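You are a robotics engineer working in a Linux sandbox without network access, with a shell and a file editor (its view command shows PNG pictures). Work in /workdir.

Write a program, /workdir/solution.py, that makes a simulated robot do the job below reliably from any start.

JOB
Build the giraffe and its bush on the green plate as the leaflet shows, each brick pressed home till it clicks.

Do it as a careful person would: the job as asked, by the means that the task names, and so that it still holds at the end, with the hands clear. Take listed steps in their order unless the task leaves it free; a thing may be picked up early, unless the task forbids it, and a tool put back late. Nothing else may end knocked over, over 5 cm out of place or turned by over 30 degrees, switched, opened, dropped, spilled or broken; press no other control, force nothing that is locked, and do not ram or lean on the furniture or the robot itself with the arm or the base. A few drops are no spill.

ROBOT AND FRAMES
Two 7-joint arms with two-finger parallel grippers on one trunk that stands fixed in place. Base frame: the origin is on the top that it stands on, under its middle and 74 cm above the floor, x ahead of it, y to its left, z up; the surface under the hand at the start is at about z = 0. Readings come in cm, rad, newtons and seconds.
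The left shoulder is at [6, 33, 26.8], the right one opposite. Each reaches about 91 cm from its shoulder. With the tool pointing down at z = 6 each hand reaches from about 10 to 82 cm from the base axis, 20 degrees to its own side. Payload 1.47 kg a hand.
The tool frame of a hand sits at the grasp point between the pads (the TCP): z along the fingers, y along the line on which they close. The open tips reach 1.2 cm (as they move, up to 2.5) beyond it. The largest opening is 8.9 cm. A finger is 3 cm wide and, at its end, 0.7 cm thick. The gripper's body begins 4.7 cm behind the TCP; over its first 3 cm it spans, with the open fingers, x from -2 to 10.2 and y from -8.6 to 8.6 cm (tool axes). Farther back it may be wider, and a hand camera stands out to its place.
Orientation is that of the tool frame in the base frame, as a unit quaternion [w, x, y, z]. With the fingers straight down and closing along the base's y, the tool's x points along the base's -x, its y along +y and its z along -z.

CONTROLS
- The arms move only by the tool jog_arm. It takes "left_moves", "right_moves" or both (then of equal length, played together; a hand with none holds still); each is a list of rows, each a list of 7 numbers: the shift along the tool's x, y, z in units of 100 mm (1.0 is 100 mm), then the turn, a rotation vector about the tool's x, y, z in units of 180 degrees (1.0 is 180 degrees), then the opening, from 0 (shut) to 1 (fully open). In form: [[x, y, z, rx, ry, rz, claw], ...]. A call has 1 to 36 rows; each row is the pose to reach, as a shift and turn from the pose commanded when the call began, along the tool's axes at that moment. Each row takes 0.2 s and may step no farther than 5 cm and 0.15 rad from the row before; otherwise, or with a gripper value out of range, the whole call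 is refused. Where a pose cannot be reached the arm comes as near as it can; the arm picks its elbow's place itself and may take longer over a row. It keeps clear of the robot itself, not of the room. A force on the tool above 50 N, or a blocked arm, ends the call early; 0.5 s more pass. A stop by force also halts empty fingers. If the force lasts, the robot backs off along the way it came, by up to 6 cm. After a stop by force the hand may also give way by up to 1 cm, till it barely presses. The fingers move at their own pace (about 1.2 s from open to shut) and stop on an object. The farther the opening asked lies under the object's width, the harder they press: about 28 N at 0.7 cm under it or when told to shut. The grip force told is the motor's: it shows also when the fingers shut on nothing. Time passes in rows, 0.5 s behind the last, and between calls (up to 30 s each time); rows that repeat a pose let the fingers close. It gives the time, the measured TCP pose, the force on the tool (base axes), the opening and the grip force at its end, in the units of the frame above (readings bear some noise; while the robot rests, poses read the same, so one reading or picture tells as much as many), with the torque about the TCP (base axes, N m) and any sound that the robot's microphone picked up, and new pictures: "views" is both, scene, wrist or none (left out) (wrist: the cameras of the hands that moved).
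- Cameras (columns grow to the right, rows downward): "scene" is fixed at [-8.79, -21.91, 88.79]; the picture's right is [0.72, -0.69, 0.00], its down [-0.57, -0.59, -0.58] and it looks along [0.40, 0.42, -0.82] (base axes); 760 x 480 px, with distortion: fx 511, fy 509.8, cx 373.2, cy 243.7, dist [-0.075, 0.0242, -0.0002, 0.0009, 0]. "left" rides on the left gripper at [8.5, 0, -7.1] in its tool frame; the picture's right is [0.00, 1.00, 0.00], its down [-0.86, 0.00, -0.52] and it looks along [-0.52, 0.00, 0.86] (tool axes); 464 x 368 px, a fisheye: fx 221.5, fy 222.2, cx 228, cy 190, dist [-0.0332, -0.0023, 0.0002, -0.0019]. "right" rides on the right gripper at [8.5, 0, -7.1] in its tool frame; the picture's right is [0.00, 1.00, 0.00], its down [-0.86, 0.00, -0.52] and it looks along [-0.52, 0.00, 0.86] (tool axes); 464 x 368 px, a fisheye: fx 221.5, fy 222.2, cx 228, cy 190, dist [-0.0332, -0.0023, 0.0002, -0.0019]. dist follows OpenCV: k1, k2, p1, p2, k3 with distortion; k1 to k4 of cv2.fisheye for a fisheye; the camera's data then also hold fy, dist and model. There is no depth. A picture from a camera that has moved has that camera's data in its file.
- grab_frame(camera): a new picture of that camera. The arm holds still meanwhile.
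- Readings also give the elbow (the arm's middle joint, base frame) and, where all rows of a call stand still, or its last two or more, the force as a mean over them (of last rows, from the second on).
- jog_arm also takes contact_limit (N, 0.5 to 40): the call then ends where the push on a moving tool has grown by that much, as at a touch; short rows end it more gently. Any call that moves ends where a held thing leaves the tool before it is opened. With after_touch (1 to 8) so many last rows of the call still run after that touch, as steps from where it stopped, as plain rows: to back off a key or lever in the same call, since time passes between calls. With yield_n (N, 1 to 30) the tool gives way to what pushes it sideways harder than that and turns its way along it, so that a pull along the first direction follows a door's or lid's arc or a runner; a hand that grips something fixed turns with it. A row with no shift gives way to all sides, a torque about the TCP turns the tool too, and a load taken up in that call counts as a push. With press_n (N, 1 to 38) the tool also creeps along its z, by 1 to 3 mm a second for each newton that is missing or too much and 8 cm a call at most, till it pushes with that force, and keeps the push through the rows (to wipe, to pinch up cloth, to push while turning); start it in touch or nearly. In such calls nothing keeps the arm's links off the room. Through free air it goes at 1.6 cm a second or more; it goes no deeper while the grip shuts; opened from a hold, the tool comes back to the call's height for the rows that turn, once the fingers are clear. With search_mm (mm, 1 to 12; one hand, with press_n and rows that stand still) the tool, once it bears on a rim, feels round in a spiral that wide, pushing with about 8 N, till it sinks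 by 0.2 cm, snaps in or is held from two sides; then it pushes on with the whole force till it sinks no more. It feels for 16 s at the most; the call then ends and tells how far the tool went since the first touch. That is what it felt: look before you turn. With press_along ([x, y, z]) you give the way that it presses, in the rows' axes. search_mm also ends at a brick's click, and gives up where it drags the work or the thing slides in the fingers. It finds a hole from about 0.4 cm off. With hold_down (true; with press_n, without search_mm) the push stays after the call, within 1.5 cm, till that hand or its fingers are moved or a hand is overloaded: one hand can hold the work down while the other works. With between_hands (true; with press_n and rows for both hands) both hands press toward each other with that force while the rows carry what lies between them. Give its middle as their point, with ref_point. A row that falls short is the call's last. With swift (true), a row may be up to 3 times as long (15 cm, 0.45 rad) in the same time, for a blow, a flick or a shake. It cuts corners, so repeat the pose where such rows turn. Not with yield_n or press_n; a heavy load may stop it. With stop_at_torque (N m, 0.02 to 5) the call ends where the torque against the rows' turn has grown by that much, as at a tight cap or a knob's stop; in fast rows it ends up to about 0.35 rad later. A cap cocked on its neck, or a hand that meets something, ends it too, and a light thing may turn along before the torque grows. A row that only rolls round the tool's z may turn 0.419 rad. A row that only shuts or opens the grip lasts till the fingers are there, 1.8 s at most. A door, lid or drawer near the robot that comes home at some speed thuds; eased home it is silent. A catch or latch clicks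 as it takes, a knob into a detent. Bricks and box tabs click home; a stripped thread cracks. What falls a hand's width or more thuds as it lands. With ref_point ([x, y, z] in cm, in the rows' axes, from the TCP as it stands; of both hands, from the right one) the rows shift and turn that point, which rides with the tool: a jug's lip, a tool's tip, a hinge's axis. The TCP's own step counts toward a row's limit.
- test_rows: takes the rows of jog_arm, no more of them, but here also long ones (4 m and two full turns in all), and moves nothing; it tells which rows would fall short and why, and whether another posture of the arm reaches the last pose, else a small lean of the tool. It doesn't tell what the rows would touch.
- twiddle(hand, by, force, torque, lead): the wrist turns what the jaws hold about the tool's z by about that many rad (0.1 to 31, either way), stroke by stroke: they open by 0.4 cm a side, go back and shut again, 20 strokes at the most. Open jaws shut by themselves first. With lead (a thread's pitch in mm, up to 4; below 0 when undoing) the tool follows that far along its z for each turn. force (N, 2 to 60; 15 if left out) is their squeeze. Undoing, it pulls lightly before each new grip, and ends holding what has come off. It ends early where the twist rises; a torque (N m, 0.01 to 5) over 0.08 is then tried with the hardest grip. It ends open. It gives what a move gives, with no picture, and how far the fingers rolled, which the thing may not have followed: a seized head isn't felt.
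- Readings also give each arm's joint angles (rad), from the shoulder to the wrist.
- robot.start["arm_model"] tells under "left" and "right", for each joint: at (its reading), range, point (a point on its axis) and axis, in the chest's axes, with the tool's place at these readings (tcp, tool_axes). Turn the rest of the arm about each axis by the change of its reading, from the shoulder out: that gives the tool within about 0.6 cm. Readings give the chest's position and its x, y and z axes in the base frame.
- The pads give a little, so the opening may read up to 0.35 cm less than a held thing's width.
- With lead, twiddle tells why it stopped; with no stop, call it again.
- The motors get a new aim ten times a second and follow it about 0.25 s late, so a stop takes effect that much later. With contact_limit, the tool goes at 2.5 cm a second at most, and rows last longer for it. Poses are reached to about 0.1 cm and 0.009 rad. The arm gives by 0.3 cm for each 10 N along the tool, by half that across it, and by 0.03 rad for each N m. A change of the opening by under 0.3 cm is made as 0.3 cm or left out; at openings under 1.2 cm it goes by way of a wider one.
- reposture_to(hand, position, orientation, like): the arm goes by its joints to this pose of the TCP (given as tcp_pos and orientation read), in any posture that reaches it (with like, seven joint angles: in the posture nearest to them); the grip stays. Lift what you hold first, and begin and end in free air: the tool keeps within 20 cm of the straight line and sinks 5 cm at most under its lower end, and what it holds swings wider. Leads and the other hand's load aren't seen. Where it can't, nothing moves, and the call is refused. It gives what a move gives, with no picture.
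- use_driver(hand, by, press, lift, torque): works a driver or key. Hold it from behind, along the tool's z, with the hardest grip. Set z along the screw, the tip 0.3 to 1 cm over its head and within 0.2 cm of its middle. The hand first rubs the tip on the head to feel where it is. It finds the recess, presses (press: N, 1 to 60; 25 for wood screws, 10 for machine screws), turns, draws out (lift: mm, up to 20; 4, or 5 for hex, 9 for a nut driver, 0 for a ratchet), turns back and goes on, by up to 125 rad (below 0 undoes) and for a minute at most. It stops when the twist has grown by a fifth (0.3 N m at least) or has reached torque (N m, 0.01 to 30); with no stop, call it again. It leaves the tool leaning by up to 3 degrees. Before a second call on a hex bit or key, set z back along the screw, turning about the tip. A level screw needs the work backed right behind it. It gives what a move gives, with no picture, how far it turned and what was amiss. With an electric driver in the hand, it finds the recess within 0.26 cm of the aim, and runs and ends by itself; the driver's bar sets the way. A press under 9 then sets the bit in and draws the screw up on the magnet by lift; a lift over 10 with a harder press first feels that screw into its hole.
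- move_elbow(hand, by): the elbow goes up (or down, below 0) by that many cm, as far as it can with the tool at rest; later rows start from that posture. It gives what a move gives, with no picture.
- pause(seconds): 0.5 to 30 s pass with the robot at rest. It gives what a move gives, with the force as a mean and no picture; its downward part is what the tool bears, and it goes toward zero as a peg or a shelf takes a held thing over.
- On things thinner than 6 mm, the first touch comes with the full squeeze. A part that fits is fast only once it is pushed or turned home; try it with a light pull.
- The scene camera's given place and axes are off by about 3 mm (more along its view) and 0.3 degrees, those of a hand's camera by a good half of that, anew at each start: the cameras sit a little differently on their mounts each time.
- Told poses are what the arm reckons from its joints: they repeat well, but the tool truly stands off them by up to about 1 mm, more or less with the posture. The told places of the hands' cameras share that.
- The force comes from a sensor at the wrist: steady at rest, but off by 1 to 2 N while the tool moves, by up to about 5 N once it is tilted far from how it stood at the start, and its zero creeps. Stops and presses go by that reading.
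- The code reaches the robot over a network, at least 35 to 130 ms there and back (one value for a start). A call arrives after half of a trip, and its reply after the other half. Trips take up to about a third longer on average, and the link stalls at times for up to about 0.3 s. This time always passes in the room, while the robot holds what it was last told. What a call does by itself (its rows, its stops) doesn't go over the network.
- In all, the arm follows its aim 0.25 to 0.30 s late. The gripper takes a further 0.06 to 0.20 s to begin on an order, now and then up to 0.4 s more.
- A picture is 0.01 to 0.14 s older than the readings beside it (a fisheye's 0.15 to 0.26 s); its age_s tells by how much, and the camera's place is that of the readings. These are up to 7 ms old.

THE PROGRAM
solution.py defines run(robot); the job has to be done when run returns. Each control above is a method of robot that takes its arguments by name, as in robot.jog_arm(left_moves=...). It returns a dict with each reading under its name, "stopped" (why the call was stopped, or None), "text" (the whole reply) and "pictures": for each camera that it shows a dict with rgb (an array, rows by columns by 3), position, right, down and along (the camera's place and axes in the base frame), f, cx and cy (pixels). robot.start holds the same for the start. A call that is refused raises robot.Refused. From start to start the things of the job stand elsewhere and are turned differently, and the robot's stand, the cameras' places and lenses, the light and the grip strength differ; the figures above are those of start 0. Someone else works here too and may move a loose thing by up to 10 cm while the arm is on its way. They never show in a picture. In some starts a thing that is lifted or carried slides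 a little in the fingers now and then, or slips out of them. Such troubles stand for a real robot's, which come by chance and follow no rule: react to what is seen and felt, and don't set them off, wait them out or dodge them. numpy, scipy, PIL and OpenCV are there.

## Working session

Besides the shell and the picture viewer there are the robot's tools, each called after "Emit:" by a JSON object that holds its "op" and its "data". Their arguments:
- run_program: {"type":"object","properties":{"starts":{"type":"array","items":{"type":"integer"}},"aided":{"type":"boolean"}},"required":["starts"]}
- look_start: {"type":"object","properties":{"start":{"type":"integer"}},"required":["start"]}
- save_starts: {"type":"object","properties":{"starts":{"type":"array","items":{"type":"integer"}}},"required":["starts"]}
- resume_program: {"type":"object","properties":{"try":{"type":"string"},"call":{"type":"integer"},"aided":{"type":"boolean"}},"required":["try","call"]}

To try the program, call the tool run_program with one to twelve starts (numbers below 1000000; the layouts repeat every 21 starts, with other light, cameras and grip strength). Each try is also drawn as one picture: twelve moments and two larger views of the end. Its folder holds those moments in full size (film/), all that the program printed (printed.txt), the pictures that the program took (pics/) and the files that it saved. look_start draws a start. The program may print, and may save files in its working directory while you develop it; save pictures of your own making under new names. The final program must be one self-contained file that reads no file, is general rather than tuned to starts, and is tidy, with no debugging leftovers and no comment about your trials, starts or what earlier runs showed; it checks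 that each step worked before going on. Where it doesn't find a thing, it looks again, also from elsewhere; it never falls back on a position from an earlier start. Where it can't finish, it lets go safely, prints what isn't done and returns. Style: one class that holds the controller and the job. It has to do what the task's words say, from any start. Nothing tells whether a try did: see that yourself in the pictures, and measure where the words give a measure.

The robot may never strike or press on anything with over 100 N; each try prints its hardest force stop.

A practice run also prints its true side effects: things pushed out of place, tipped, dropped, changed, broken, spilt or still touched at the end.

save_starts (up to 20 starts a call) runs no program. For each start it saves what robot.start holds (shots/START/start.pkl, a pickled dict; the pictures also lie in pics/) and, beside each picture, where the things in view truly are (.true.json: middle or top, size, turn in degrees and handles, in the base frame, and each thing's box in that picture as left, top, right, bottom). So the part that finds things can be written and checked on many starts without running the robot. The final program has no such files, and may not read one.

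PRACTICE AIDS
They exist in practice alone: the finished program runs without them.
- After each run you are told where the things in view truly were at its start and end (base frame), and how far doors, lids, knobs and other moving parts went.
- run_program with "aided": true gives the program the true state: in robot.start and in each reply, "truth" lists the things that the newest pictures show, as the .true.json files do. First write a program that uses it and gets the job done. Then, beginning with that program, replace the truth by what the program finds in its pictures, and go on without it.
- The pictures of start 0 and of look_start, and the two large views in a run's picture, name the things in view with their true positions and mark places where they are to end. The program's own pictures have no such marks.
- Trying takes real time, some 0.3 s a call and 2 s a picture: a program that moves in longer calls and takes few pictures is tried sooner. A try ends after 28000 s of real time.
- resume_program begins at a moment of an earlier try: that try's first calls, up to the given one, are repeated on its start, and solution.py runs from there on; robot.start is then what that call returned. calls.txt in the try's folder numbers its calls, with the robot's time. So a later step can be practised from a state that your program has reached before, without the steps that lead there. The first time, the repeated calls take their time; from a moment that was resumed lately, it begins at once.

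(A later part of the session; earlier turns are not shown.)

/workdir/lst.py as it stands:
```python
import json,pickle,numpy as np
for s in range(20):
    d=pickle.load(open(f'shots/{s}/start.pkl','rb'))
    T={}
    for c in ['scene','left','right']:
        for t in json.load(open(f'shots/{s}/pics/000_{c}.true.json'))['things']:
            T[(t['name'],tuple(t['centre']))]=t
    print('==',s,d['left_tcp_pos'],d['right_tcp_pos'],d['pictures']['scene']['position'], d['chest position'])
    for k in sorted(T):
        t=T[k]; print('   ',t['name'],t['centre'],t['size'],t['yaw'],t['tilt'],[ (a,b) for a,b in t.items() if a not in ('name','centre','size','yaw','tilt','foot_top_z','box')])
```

View /workdir/v/sc0.png

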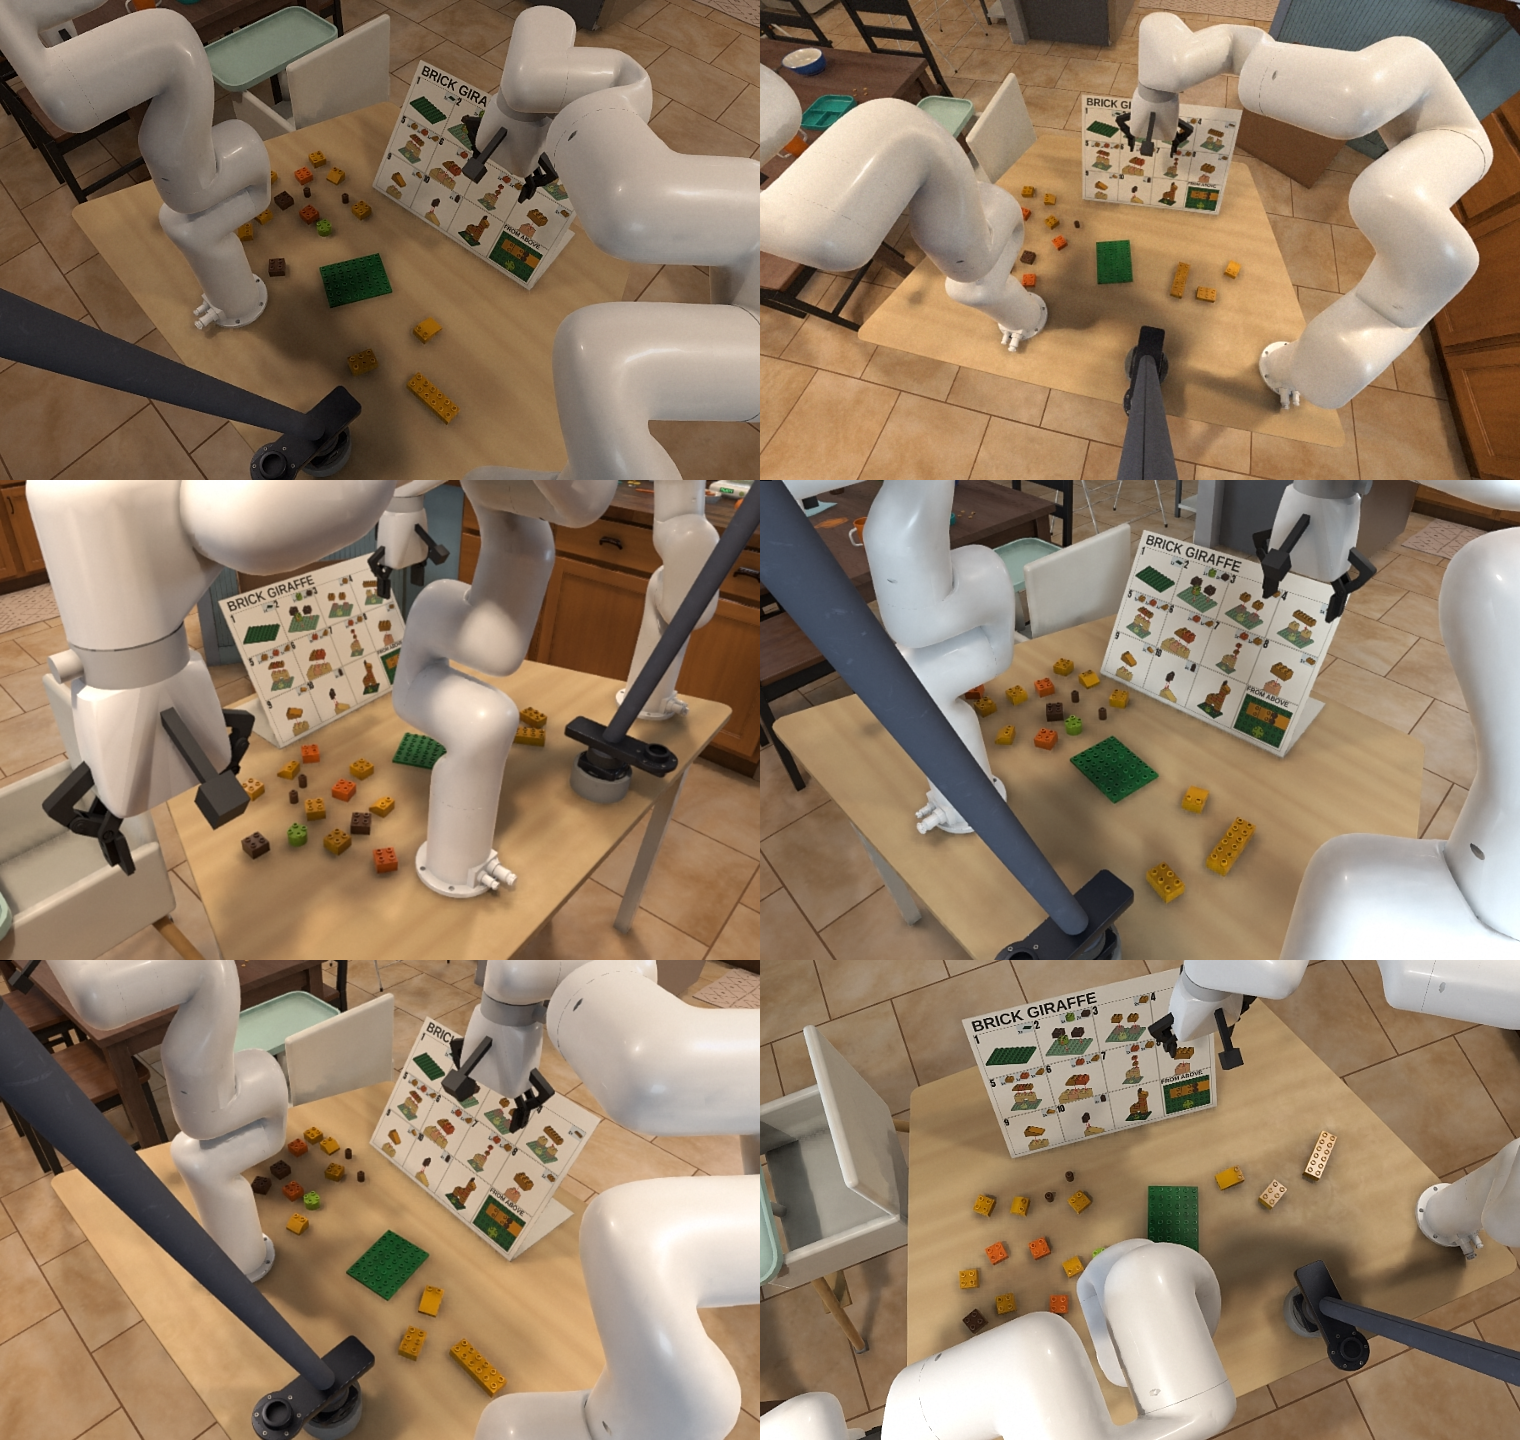

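View /workdir/v/sc6.png

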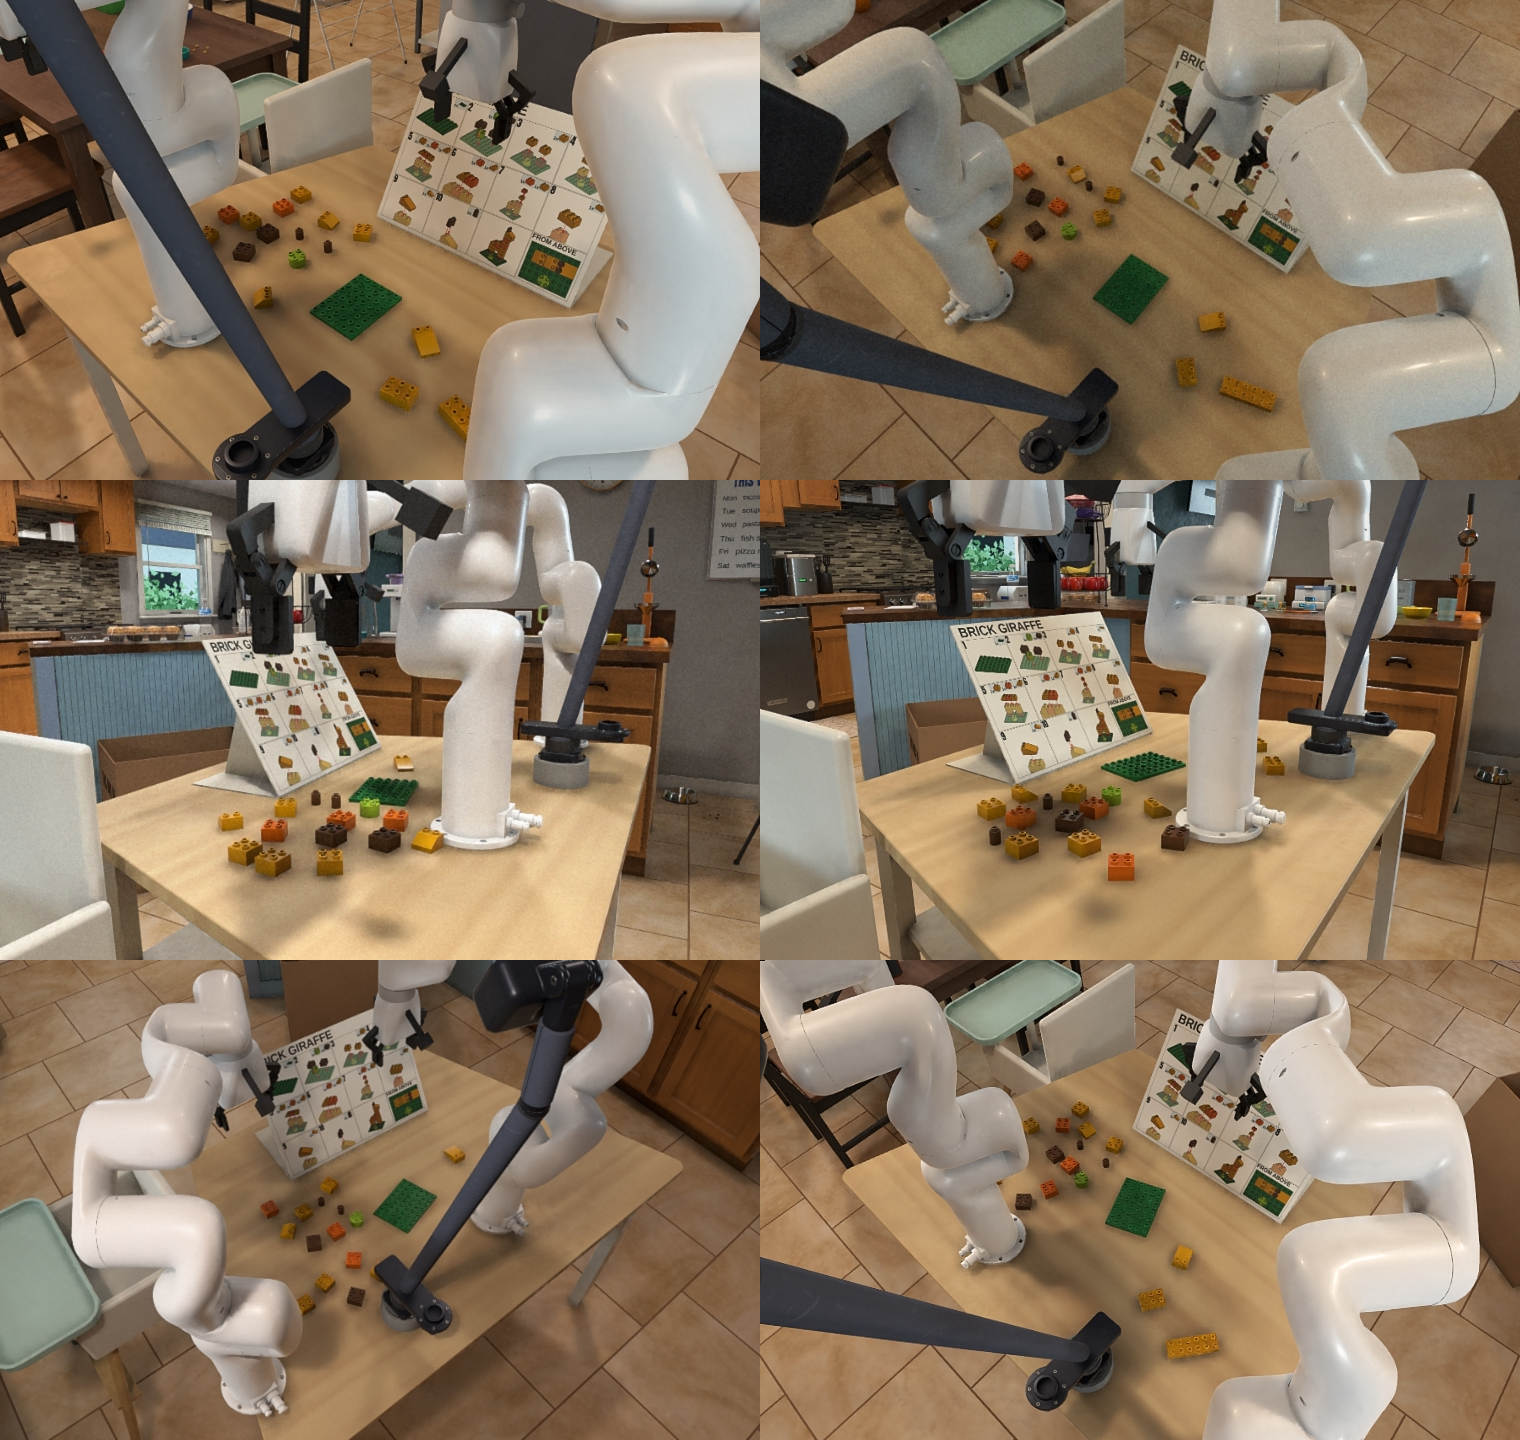

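View /workdir/v/sc12.png

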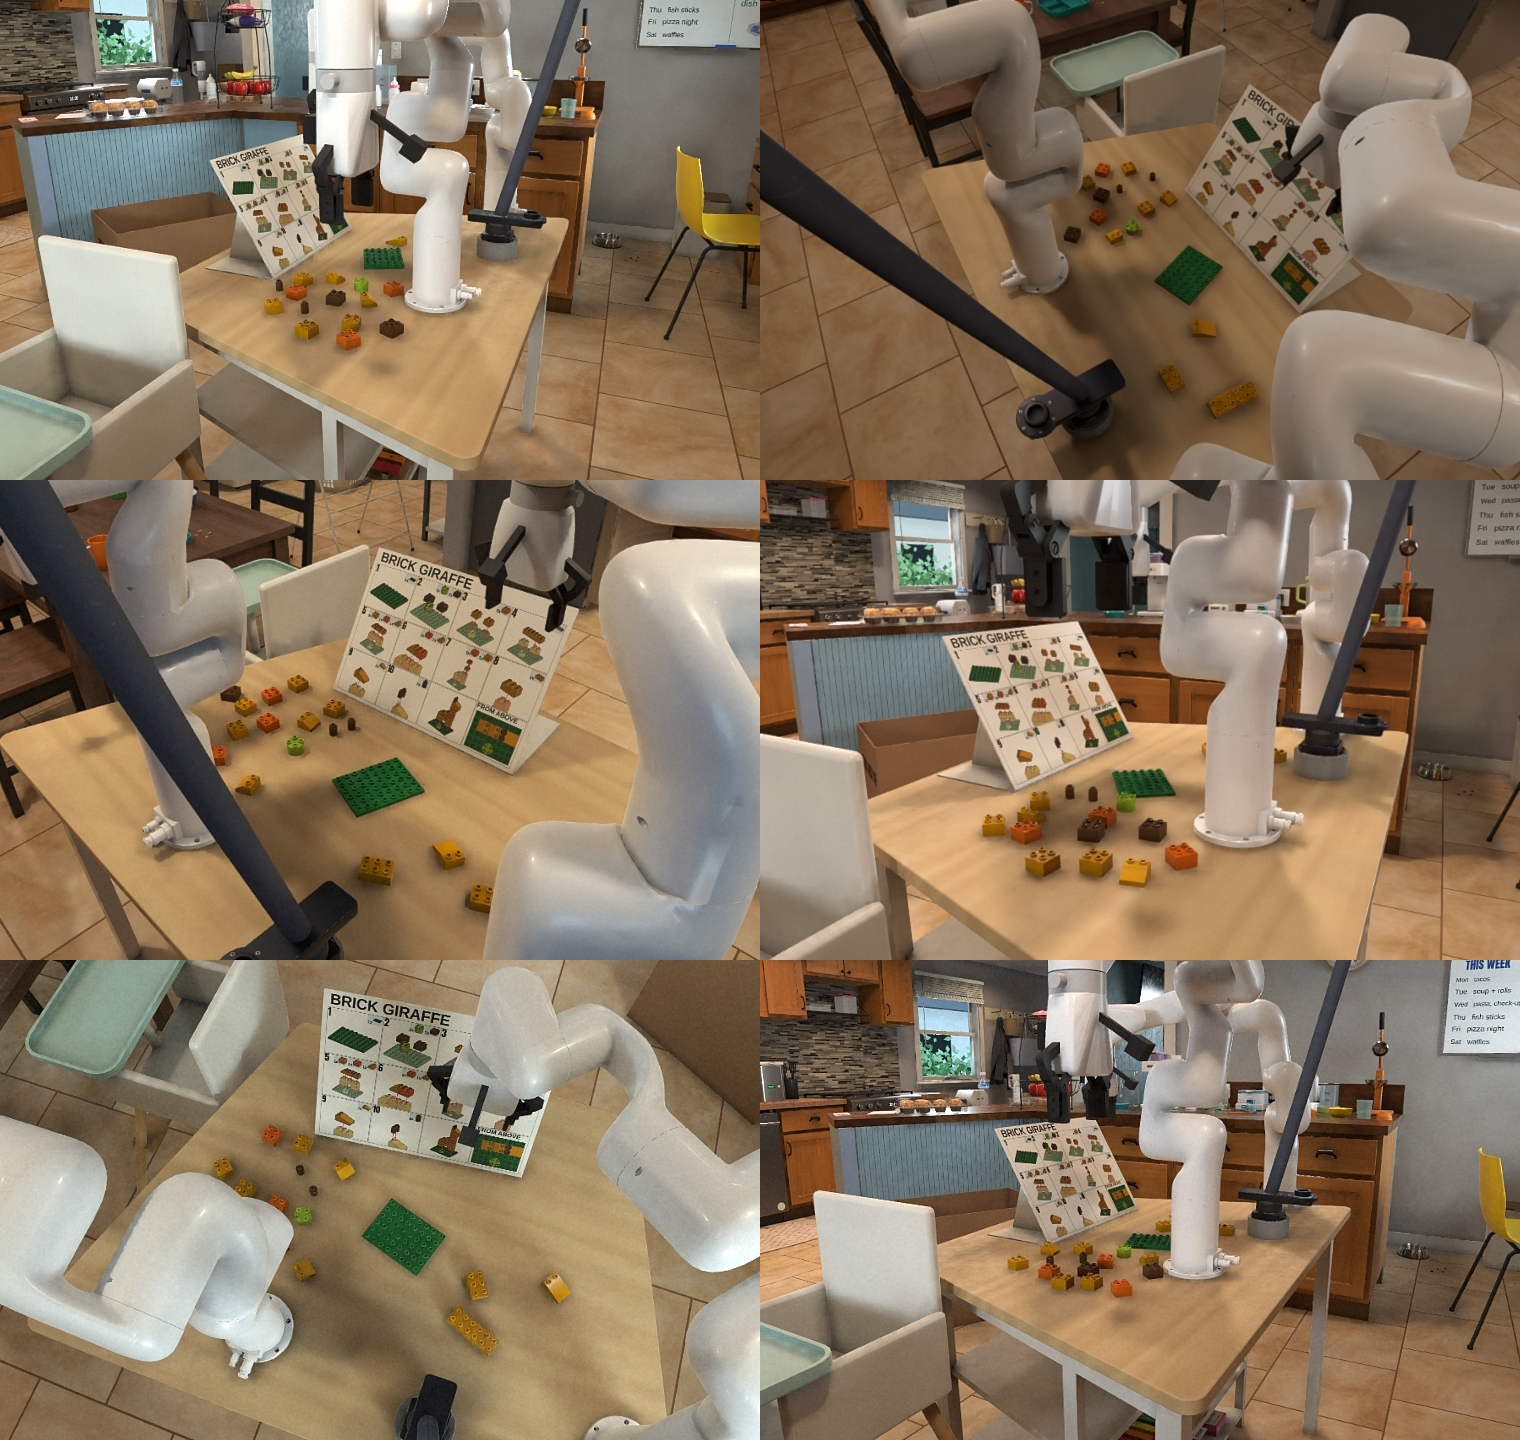

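```bash
cd /workdir; python3 lst.py | grep -E "==|plate"; python3 lst.py | grep -v == | sed 's/\[.*//' | sort | uniq -c
```

```text
== 0 [6.87, 73.02, 34.6] [45.96, 4.94, 27.29] [ -8.79 -21.91  88.79] [-0.0, -0.01, 26.8]
    green base plate [26.1, 19.9, 0.5] [12.8, 9.6, 1.1] 152.0 0 []
== 1 [6.86, 73.04, 30.08] [45.67, 7.56, 24.99] [-9.62  1.29 79.01] [-0.01, 0.01, 26.8]
    green base plate [25.8, 13.6, 0.5] [12.8, 9.6, 1.1] 16.0 0 []
== 2 [6.86, 73.06, 34.27] [46.23, 2.81, 26.11] [-30.63  87.1   68.06] [-0.01, -0.0, 26.78]
    green base plate [27.7, 13.6, 0.5] [12.8, 9.6, 1.1] 28.0 0 []
== 3 [6.83, 73.03, 29.95] [46.24, 1.8, 32.09] [-19.34 -26.44  68.69] [-0.01, 0.0, 26.82]
    green base plate [27.6, 20.7, 0.5] [12.8, 9.6, 1.1] -99.0 0 []
== 4 [6.83, 73.04, 34.64] [38.58, 6.84, 33.22] [-17.48 -28.83  82.7 ] [0.01, -0.0, 26.79]
    green base plate [25.2, 13.5, 0.5] [12.8, 9.6, 1.1] -171.0 0 []
== 5 [6.84, 73.07, 27.26] [45.99, 5.21, 26.93] [  3.53  33.69 110.82] [-0.01, 0.0, 26.8]
    green base plate [25.5, 16.5, 0.5] [12.8, 9.6, 1.1] -23.0 0 []
== 6 [6.88, 73.01, 34.62] [38.97, 4.12, 33.3] [-26.22 -35.81  70.81] [-0.0, -0.01, 26.8]
    green base plate [26.6, 14.9, 0.5] [12.8, 9.6, 1.1] -179.0 0 []
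== 7 [6.93, 73.08, 32.52] [38.92, 4.72, 33.4] [-12.4  -21.47  97.19] [0.01, -0.03, 26.79]
    green base plate [26.2, 11.0, 0.5] [12.8, 9.6, 1.1] -176.0 0 []
== 8 [6.9, 73.1, 29.7] [46.12, 3.69, 26.61] [-18.36 111.6   31.46] [-0.01, 0.01, 26.79]
    green base plate [25.9, 21.3, 0.5] [12.8, 9.6, 1.1] 103.0 0 []
== 9 [6.85, 73.06, 34.15] [38.59, 6.64, 32.24] [-27.83 107.38  36.4 ] [-0.0, 0.0, 26.8]
    green base plate [29.0, 17.2, 0.5] [12.8, 9.6, 1.1] -104.0 0 []
== 10 [38.11, 8.79, 33.69] [40.11, -29.47, 27.48] [-40.5   40.36 113.82] [-0.0, -0.02, 26.81]
    green base plate [20.6, -17.7, 0.5] [12.8, 9.6, 1.1] -73.0 0 []
== 11 [18.58, 70.95, 29.84] [45.44, 8.76, 29.07] [ -8.96 -19.6   91.62] [-0.01, 0.03, 26.8]
    green base plate [31.7, 16.0, 0.5] [12.8, 9.6, 1.1] 21.0 0 []
== 12 [6.85, 73.04, 30.31] [46.18, 1.99, 31.29] [-26.26 143.11  50.96] [0.0, -0.01, 26.8]
    green base plate [25.1, 14.1, 0.5] [12.8, 9.6, 1.1] 114.0 0 []
== 13 [6.87, 73.03, 34.39] [46.21, 2.27, 31.93] [ -7.04 -28.34  86.67] [-0.01, -0.01, 26.79]
    green base plate [33.8, 15.0, 0.5] [12.8, 9.6, 1.1] 19.0 0 []
== 14 [6.86, 73.05, 25.48] [46.14, 3.07, 32.96] [-23.44 -33.21  70.85] [0.02, 0.02, 26.8]
    green base plate [31.8, 16.9, 0.5] [12.8, 9.6, 1.1] 160.0 0 []
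== 15 [6.83, 73.1, 34.62] [39.07, 3.06, 32.0] [-17.56 112.91  35.73] [0.0, -0.0, 26.8]
    green base plate [27.3, 21.0, 0.5] [12.8, 9.6, 1.1] 124.0 0 []
== 16 [6.89, 73.09, 34.66] [45.61, 7.96, 27.3] [ -2.85   7.89 109.07] [0.01, -0.01, 26.8]
    green base plate [30.9, 13.8, 0.5] [12.8, 9.6, 1.1] -108.0 0 []
== 17 [6.95, 73.05, 34.58] [46.26, 2.18, 28.16] [-37.95 141.58  40.35] [0.03, 0.01, 26.81]
    green base plate [21.3, 20.0, 0.5] [12.8, 9.6, 1.1] -164.0 0 []
== 18 [6.86, 73.04, 33.71] [38.97, 2.96, 30.76] [-29.28 104.49  41.66] [-0.01, 0.01, 26.79]
    green base plate [27.1, 16.2, 0.5] [12.8, 9.6, 1.1] -81.0 0 []
== 19 [37.99, 9.35, 33.4] [44.04, -21.93, 34.32] [-13.08  32.59  82.67] [0.0, 0.0, 26.82]
    green base plate [22.9, -21.0, 0.5] [12.8, 9.6, 1.1] -171.0 0 []
     40     brown two-by-two brick 
     20     green base plate 
     20     light green round brick 
     60     orange two-by-two brick 
     20     yellow two-by-six brick 
     20     yellow two-by-three brick 
     20     yellow two-by-three sloped brick 
     80     yellow two-by-two brick 
     40     yellow two-by-two sloped brick 
```

Emit:
{"op": "save_starts", "data": {"starts": [20,21,22,31,40,42]}}

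```text
shots/20: start.pkl, pics/000_scene.true.json, pics/000_right.true.json, pics/000_left.true.json
shots/21: start.pkl, pics/000_scene.true.json, pics/000_right.true.json, pics/000_left.true.json
shots/22: start.pkl, pics/000_scene.true.json, pics/000_right.true.json, pics/000_left.true.json
shots/31: start.pkl, pics/000_scene.true.json, pics/000_right.true.json, pics/000_left.true.json
shots/40: start.pkl, pics/000_scene.true.json, pics/000_right.true.json, pics/000_left.true.json
shots/42: start.pkl, pics/000_scene.true.json, pics/000_right.true.json, pics/000_left.true.json
```

```bash
cd /workdir; cat > plotlay.py <<'E'
import json,pickle,numpy as np,cv2
tiles=[]
for s in list(range(23))+[31]:
    d=pickle.load(open(f'shots/{s}/start.pkl','rb'))
    T={}
    for c in ['scene','left','right']:
        for t in json.load(open(f'shots/{s}/pics/000_{c}.true.json'))['things']:
            T[(t['name'],tuple(t['centre']))]=t
    im=np.full((240,480,3),255,np.uint8)
    P=lambda x,y:(int((75-y)*3.5),int(230-x*3.5))
    for y in (33,-33): cv2.circle(im,P(6,y),int(6.3*3.5),(0,0,0),1)
    cv2.circle(im,P(0,0),15,(0,0,0),1)
    for t in T.values():
        n=t['name']; col=(0,200,230) if 'yellow' in n else (0,100,255) if 'orange' in n else (20,40,80) if 'brown' in n else (0,255,100) if 'light' in n else (0,120,0)
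        a=np.radians(t['yaw']);R=np.array([[np.cos(a),-np.sin(a)],[np.sin(a),np.cos(a)]])
        pts=[P(*(R@(np.array(q)*t['size'][:2])/2+t['centre'][:2])) for q in [(1,1),(1,-1),(-1,-1),(-1,1)]]
        cv2.fillPoly(im,[np.array(pts)],col)
    for h in ('left','right'): cv2.drawMarker(im,P(*d[h+'_tcp_pos'][:2]),(255,0,0))
    cv2.putText(im,str(s),(5,20),0,0.7,(0,0,0),2); cv2.rectangle(im,(0,0),(479,239),(0,0,0))
    tiles.append(im)
cv2.imwrite('v/lay.png',np.vstack([np.hstack(tiles[i:i+4]) for i in range(0,24,4)]))
E
python3 plotlay.py
```

```text
(no output)
```

View /workdir/v/lay.png

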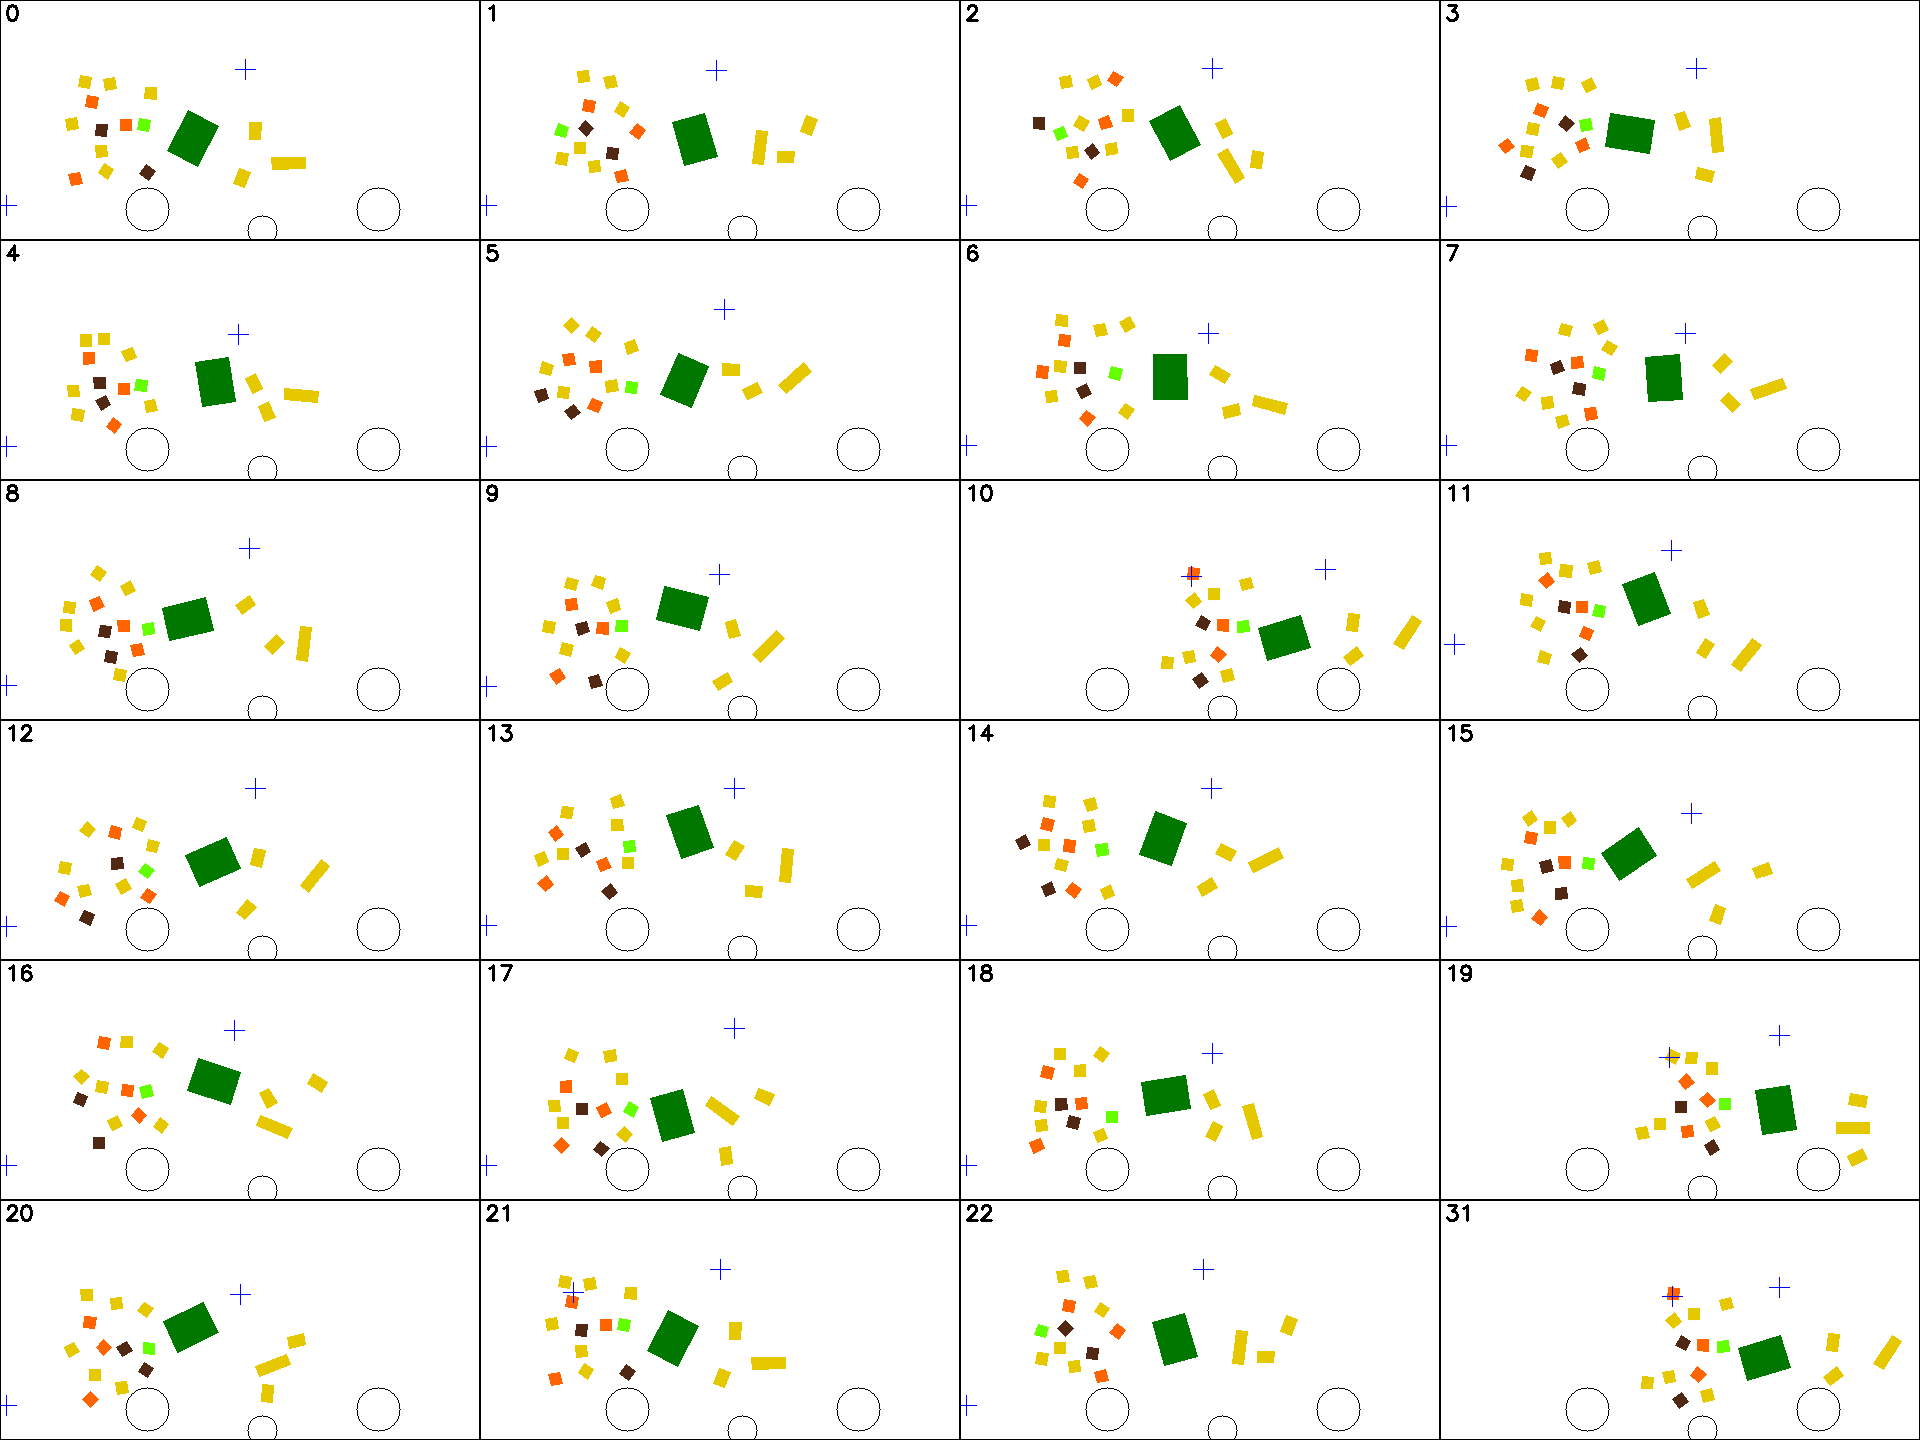

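Emit:
{"op": "look_start", "data": {"start": 19}}

```text
clock: 0.0
left_tcp_pos: [37.99, 9.35, 33.4]
left_orientation: [-0.001, 0.0, 1.0, 0.0]
left_force: [-0.1, 0.0, 0.0]
left_wrist_torque: [0.0, -0.01, 0.0]
left_finger_gap: 8.89
left_gripper_force: 0.2
left_joint angles: [0.747, -0.276, -0.094, 2.021, -0.026, 1.396, -2.482]
left_elbow: [4.2, 35.4, 56.41]
right_tcp_pos: [44.04, -21.93, 34.32]
right_orientation: [0.0, 0.0, 1.0, -0.001]
right_force: [0.0, 0.0, 0.1]
right_wrist_torque: [0.0, 0.01, 0.0]
right_finger_gap: 8.89
right_gripper_force: 0.1
right_joint angles: [1.682, -0.693, -0.983, 1.96, -0.562, 1.609, -2.34]
right_elbow: [12.12, -48.89, 51.21]
chest position: [0.0, 0.0, 26.82]
chest axes: [[1.0, -0.0004, 0.0], [0.0004, 1.0, 0.0], [0.0, 0.0, 1.0]]
pictures: runs/003_start19/pics/000_scene.png, runs/003_start19/pics/000_right.png, runs/003_start19/pics/000_left.png
```

View /workdir/runs/003_start19/pics/000_scene.png

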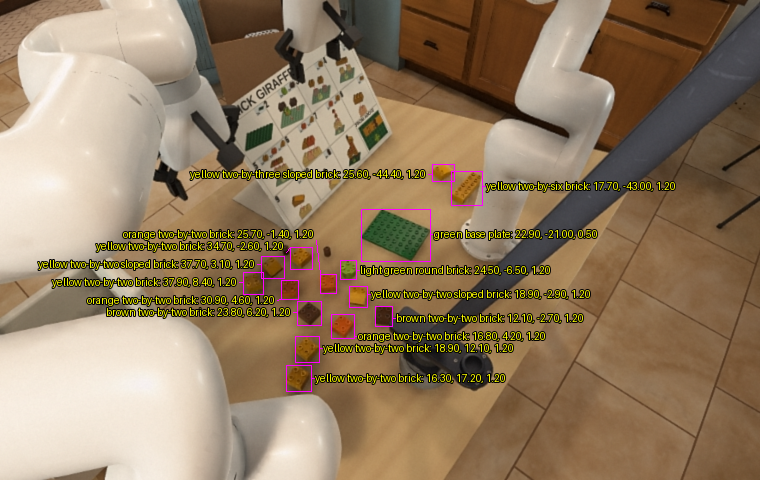

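```bash
cd /workdir; cat > geo.py <<'E'
import numpy as np, cv2, json, pickle
def rays(c,uv):
    uv=np.asarray(uv,float).reshape(-1,1,2)
    K=np.array([[c['f'],0,c['cx']],[0,c.get('fy',c['f']),c['cy']],[0,0,1]])
    if c.get('model')=='fisheye': n=cv2.fisheye.undistortPoints(uv,K,np.array(c['dist'],float))
    else: n=cv2.undistortPoints(uv,K,np.array(c.get('dist',[0]*5),float))
    n=n.reshape(-1,2)
    R=np.array([c['right'],c['down'],c['along']])
    d=np.c_[n,np.ones(len(n))]@R
    return d/np.linalg.norm(d,axis=1)[:,None]
def onz(c,uv,z=0):
    d=rays(c,uv);p=np.array(c['position'])
    return p+d*((z-p[2])/d[:,2])[:,None]
def proj(c,P):
    P=np.asarray(P,float); sh=P.shape[:-1]
    R=np.array([c['right'],c['down'],c['along']])
    q=(P.reshape(-1,3)-np.array(c['position']))@R.T
    k=c.get('dist',[0]*5)
    if c.get('model')=='fisheye':
        r=np.hypot(q[:,0],q[:,1])+1e-12; t=np.arctan2(r,q[:,2]); t2=t*t
        s=t*(1+t2*(k[0]+t2*(k[1]+t2*(k[2]+t2*k[3]))))/r
        x,y=q[:,0]*s,q[:,1]*s
    else:
        a,b=q[:,0]/q[:,2],q[:,1]/q[:,2]; r2=a*a+b*b; s=1+r2*(k[0]+r2*(k[1]+r2*k[4]))
        x=a*s+2*k[2]*a*b+k[3]*(r2+2*a*a); y=b*s+k[2]*(r2+2*b*b)+2*k[3]*a*b
    return np.stack([x*c['f']+c['cx'],y*c.get('fy',c['f'])+c['cy']],-1).reshape(*sh,2)
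E
python3 -c "
from geo import *
np.set_printoptions(precision=1,suppress=True)
d=pickle.load(open('shots/3/start.pkl','rb'));c=d['pictures']['scene']
b=onz(c,[[1100-760,671-480],[1284-760,756-480]]);print(b,np.linalg.norm(b[0]-b[1]))
for z in (20,22,23,24,25,26):
  t=onz(c,[[1141-760,531-480]],z); print(z,t,(t[0]-b[0])@(b[1]-b[0]))
for s in list(range(23))+[31,40,42]:
  d=pickle.load(open(f'shots/{s}/start.pkl','rb'))
  print(s,end=' ')
  for h in ('left','right'):
    c=d['pictures'][h]; print(np.array(c['position'])-d[h+'_tcp_pos'],np.round(c['along'][0],3),c['f'],c['cx'],c['cy'],c.get('model'),c['rgb'].shape,end=' | ')
  print(d['pictures']['scene']['rgb'].shape,d['pictures']['scene'].get('model'))
"
```

```text
[[46.5 42.7  0. ]
 [50.2  0.4  0. ]] 42.51009953678379
20 [[71.9 53.9 20. ]] -380.51244378632776
22 [[68.2 50.6 22. ]] -254.52764244082638
23 [[66.3 48.9 23. ]] -191.53524176807633
24 [[64.4 47.3 24. ]] -128.5428410953256
25 [[62.6 45.6 25. ]] -65.55044042257494
26 [[60.7 44.  26. ]] -2.558039749824812
0 [-8.6  0.1  7.1] 0.518 221.5 228.0 190.0 fisheye (368, 464, 3) | [-8.5 -0.   7.1] 0.517 221.5 228.0 190.0 fisheye (368, 464, 3) | (480, 760, 3) radial
1 [-8.5 -0.1  7.1] 0.517 221.5 228.0 190.0 fisheye (368, 464, 3) | [-8.4  0.   7.2] 0.516 221.5 228.0 190.0 fisheye (368, 464, 3) | (480, 760, 3) radial
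2 [-8.6 -0.1  7.1] 0.517 221.5 228.0 190.0 fisheye (368, 464, 3) | [-8.4 -0.   7.2] 0.518 221.5 228.0 190.0 fisheye (368, 464, 3) | (480, 760, 3) radial
3 [-8.5  0.1  7.1] 0.516 221.5 228.0 190.0 fisheye (368, 464, 3) | [-8.6  0.   7.1] 0.517 221.5 228.0 190.0 fisheye (368, 464, 3) | (480, 760, 3) radial
4 [-8.5  0.1  7.1] 0.516 221.5 228.0 190.0 fisheye (368, 464, 3) | [-8.6 -0.1  7.2] 0.514 221.5 228.0 190.0 fisheye (368, 464, 3) | (480, 760, 3) radial
5 [-8.6 -0.   7.1] 0.517 221.5 228.0 190.0 fisheye (368, 464, 3) | [-8.4 -0.1  7.1] 0.517 221.5 228.0 190.0 fisheye (368, 464, 3) | (480, 760, 3) radial
6 [-8.6  0.   7.1] 0.517 221.5 228.0 190.0 fisheye (368, 464, 3) | [-8.5 -0.1  7.1] 0.518 221.5 228.0 190.0 fisheye (368, 464, 3) | (480, 760, 3) radial
7 [-8.4 -0.   7.1] 0.516 221.5 228.0 190.0 fisheye (368, 464, 3) | [-8.5  0.1  7.1] 0.52 221.5 228.0 190.0 fisheye (368, 464, 3) | (480, 760, 3) radial
8 [-8.6 -0.   7.1] 0.518 221.5 228.0 190.0 fisheye (368, 464, 3) | [-8.5 -0.1  7.1] 0.518 221.5 228.0 190.0 fisheye (368, 464, 3) | (480, 760, 3) radial
9 [-8.5 -0.   7.1] 0.517 221.5 228.0 190.0 fisheye (368, 464, 3) | [-8.4 -0.   7.1] 0.518 221.5 228.0 190.0 fisheye (368, 464, 3) | (480, 760, 3) radial
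10 [-8.4  0.   7.1] 0.516 221.5 228.0 190.0 fisheye (368, 464, 3) | [-8.5  0.1  7.1] 0.517 221.5 228.0 190.0 fisheye (368, 464, 3) | (480, 760, 3) radial
11 [-8.5  0.1  7.1] 0.514 221.5 228.0 190.0 fisheye (368, 464, 3) | [-8.5 -0.1  7.1] 0.518 221.5 228.0 190.0 fisheye (368, 464, 3) | (480, 760, 3) radial
12 [-8.4  0.   7.1] 0.517 221.5 228.0 190.0 fisheye (368, 464, 3) | [-8.5  0.1  7.2] 0.516 221.5 228.0 190.0 fisheye (368, 464, 3) | (480, 760, 3) radial
13 [-8.5  0.1  7.1] 0.517 221.5 228.0 190.0 fisheye (368, 464, 3) | [-8.6  0.   7.1] 0.52 221.5 228.0 190.0 fisheye (368, 464, 3) | (480, 760, 3) radial
14 [-8.5  0.1  7.1] 0.518 221.5 228.0 190.0 fisheye (368, 464, 3) | [-8.6  0.   7.1] 0.521 221.5 228.0 190.0 fisheye (368, 464, 3) | (480, 760, 3) radial
15 [-8.5 -0.1  7.1] 0.516 221.5 228.0 190.0 fisheye (368, 464, 3) | [-8.4  0.1  7.1] 0.517 221.5 228.0 190.0 fisheye (368, 464, 3) | (480, 760, 3) radial
16 [-8.5 -0.1  7.1] 0.518 221.5 228.0 190.0 fisheye (368, 464, 3) | [-8.4  0.1  7.2] 0.517 221.5 228.0 190.0 fisheye (368, 464, 3) | (480, 760, 3) radial
17 [-8.5  0.1  7.1] 0.518 221.5 228.0 190.0 fisheye (368, 464, 3) | [-8.6  0.   7.1] 0.518 221.5 228.0 190.0 fisheye (368, 464, 3) | (480, 760, 3) radial
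18 [-8.6  0.1  7.1] 0.518 221.5 228.0 190.0 fisheye (368, 464, 3) | [-8.5 -0.   7.2] 0.516 221.5 228.0 190.0 fisheye (368, 464, 3) | (480, 760, 3) radial
19 [-8.5  0.1  7.1] 0.518 221.5 228.0 190.0 fisheye (368, 464, 3) | [-8.6 -0.   7.1] 0.518 221.5 228.0 190.0 fisheye (368, 464, 3) | (480, 760, 3) radial
20 [-8.4  0.   7.1] 0.515 221.5 228.0 190.0 fisheye (368, 464, 3) | [-8.5  0.1  7.2] 0.512 221.5 228.0 190.0 fisheye (368, 464, 3) | (480, 760, 3) radial
21 [-8.4  0.   7.1] 0.516 221.5 228.0 190.0 fisheye (368, 464, 3) | [-8.5  0.1  7.2] 0.518 221.5 228.0 190.0 fisheye (368, 464, 3) | (480, 760, 3) radial
22 [-8.6  0.1  7.1] 0.517 221.5 228.0 190.0 fisheye (368, 464, 3) | [-8.6 -0.1  7.2] 0.516 221.5 228.0 190.0 fisheye (368, 464, 3) | (480, 760, 3) radial
31 [-8.5 -0.   7.1] 0.517 221.5 228.0 190.0 fisheye (368, 464, 3) | [-8.5  0.1  7.1] 0.518 221.5 228.0 190.0 fisheye (368, 464, 3) | (480, 760, 3) radial
40 [-8.4  0.   7.1] 0.517 221.5 228.0 190.0 fisheye (368, 464, 3) | [-8.6  0.   7.2] 0.52 221.5 228.0 190.0 fisheye (368, 464, 3) | (480, 760, 3) radial
42 [-8.5  0.1  7.1] 0.517 221.5 228.0 190.0 fisheye (368, 464, 3) | [-8.6  0.   7.1] 0.519 221.5 228.0 190.0 fisheye (368, 464, 3) | (480, 760, 3) radial
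```

```bash
cd /workdir; cat > devlib.py <<'E'
import numpy as np, pickle, time
from scipy.spatial.transform import Rotation as Rot
np.set_printoptions(precision=3,suppress=True,linewidth=200)
def q2R(q): return Rot.from_quat([q[1],q[2],q[3],q[0]]).as_matrix()
def down(yaw):
    return Rot.from_euler('z',yaw).as_matrix()@np.diag([-1.,1,-1])
class Dev:
    def __init__(s,robot):
        s.r=robot; s.last=robot.start; s.log=[robot.start]
        s.cmd={h:s.pose(h) for h in ('left','right')}
        s.grip={h:min(1,s.last[h+'_finger_gap']/8.89) for h in ('left','right')}
    def pose(s,h): return np.array(s.last[h+'_tcp_pos'],float),q2R(s.last[h+'_orientation'])
    def go(s,h,p=None,R=None,g=None,step=4.5,hold=0,**kw):
        p0,R0=s.cmd[h]
        p=p0 if p is None else np.array(p,float); R=R0 if R is None else R
        if g is not None: s.grip[h]=g
        rv=Rot.from_matrix(R0.T@R).as_rotvec(); d=R0.T@(p-p0)
        n=max(1,int(np.ceil(max(np.linalg.norm(d)/step,np.linalg.norm(rv)/0.14))))
        rows=[[*(d*k/n/10),*(rv*k/n/np.pi),s.grip[h]] for k in list(range(1,n+1))+[n]*hold]
        rows=[[float(x) for x in r] for r in rows]
        s.last=s.r.jog_arm(**{h+'_moves':rows},**kw); s.log.append(s.last)
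        s.cmd[h]=(p,R)
        if s.last['stopped'] or 'press_n' in kw:
            print('STOP',s.last['stopped']); s.cmd[h]=s.pose(h)
        return s.last
    def save(s,name='log.pkl'): pickle.dump(s.log,open(name,'wb'))
E
cat > e1.py <<'E'
def run(robot):
    D=Dev(robot)
    print([a for a in dir(robot) if not a.startswith('_')])
    A=np.array([46.5,42.7,0]);B=np.array([50.2,.4,0]);C=np.array([60.7,44,26.])
    u=(B-A)/np.linalg.norm(B-A); v=C-A; v-=u*(v@u); v/=np.linalg.norm(v); n=np.cross(u,v)
    print(n)
    R=np.c_[-v,np.cross(-n,-v),-n]
    r=D.go('right',[40,5,32]); print(r['text'])
    r=D.go('right',A+u*36+v*28+n*12,R); print(r['text'])
    for i,a in enumerate(np.arange(36.5,4,-5.2)):
        bs=[3,8,12.5,17,21.5,25.5]
        for b in (bs if i%2 else bs[::-1]):
            p=A+u*a+v*(b+7)+n*3
            r=D.go('right',p,R,hold=2,views='wrist')
            print(p,r['right_tcp_pos'],r['right_joint angles'],r['right_force'])
    print(r['text'])
    D.go('right',p+n*10,R)
    D.save()
E
cat devlib.py e1.py > solution.py
```

```text
(no output)
```

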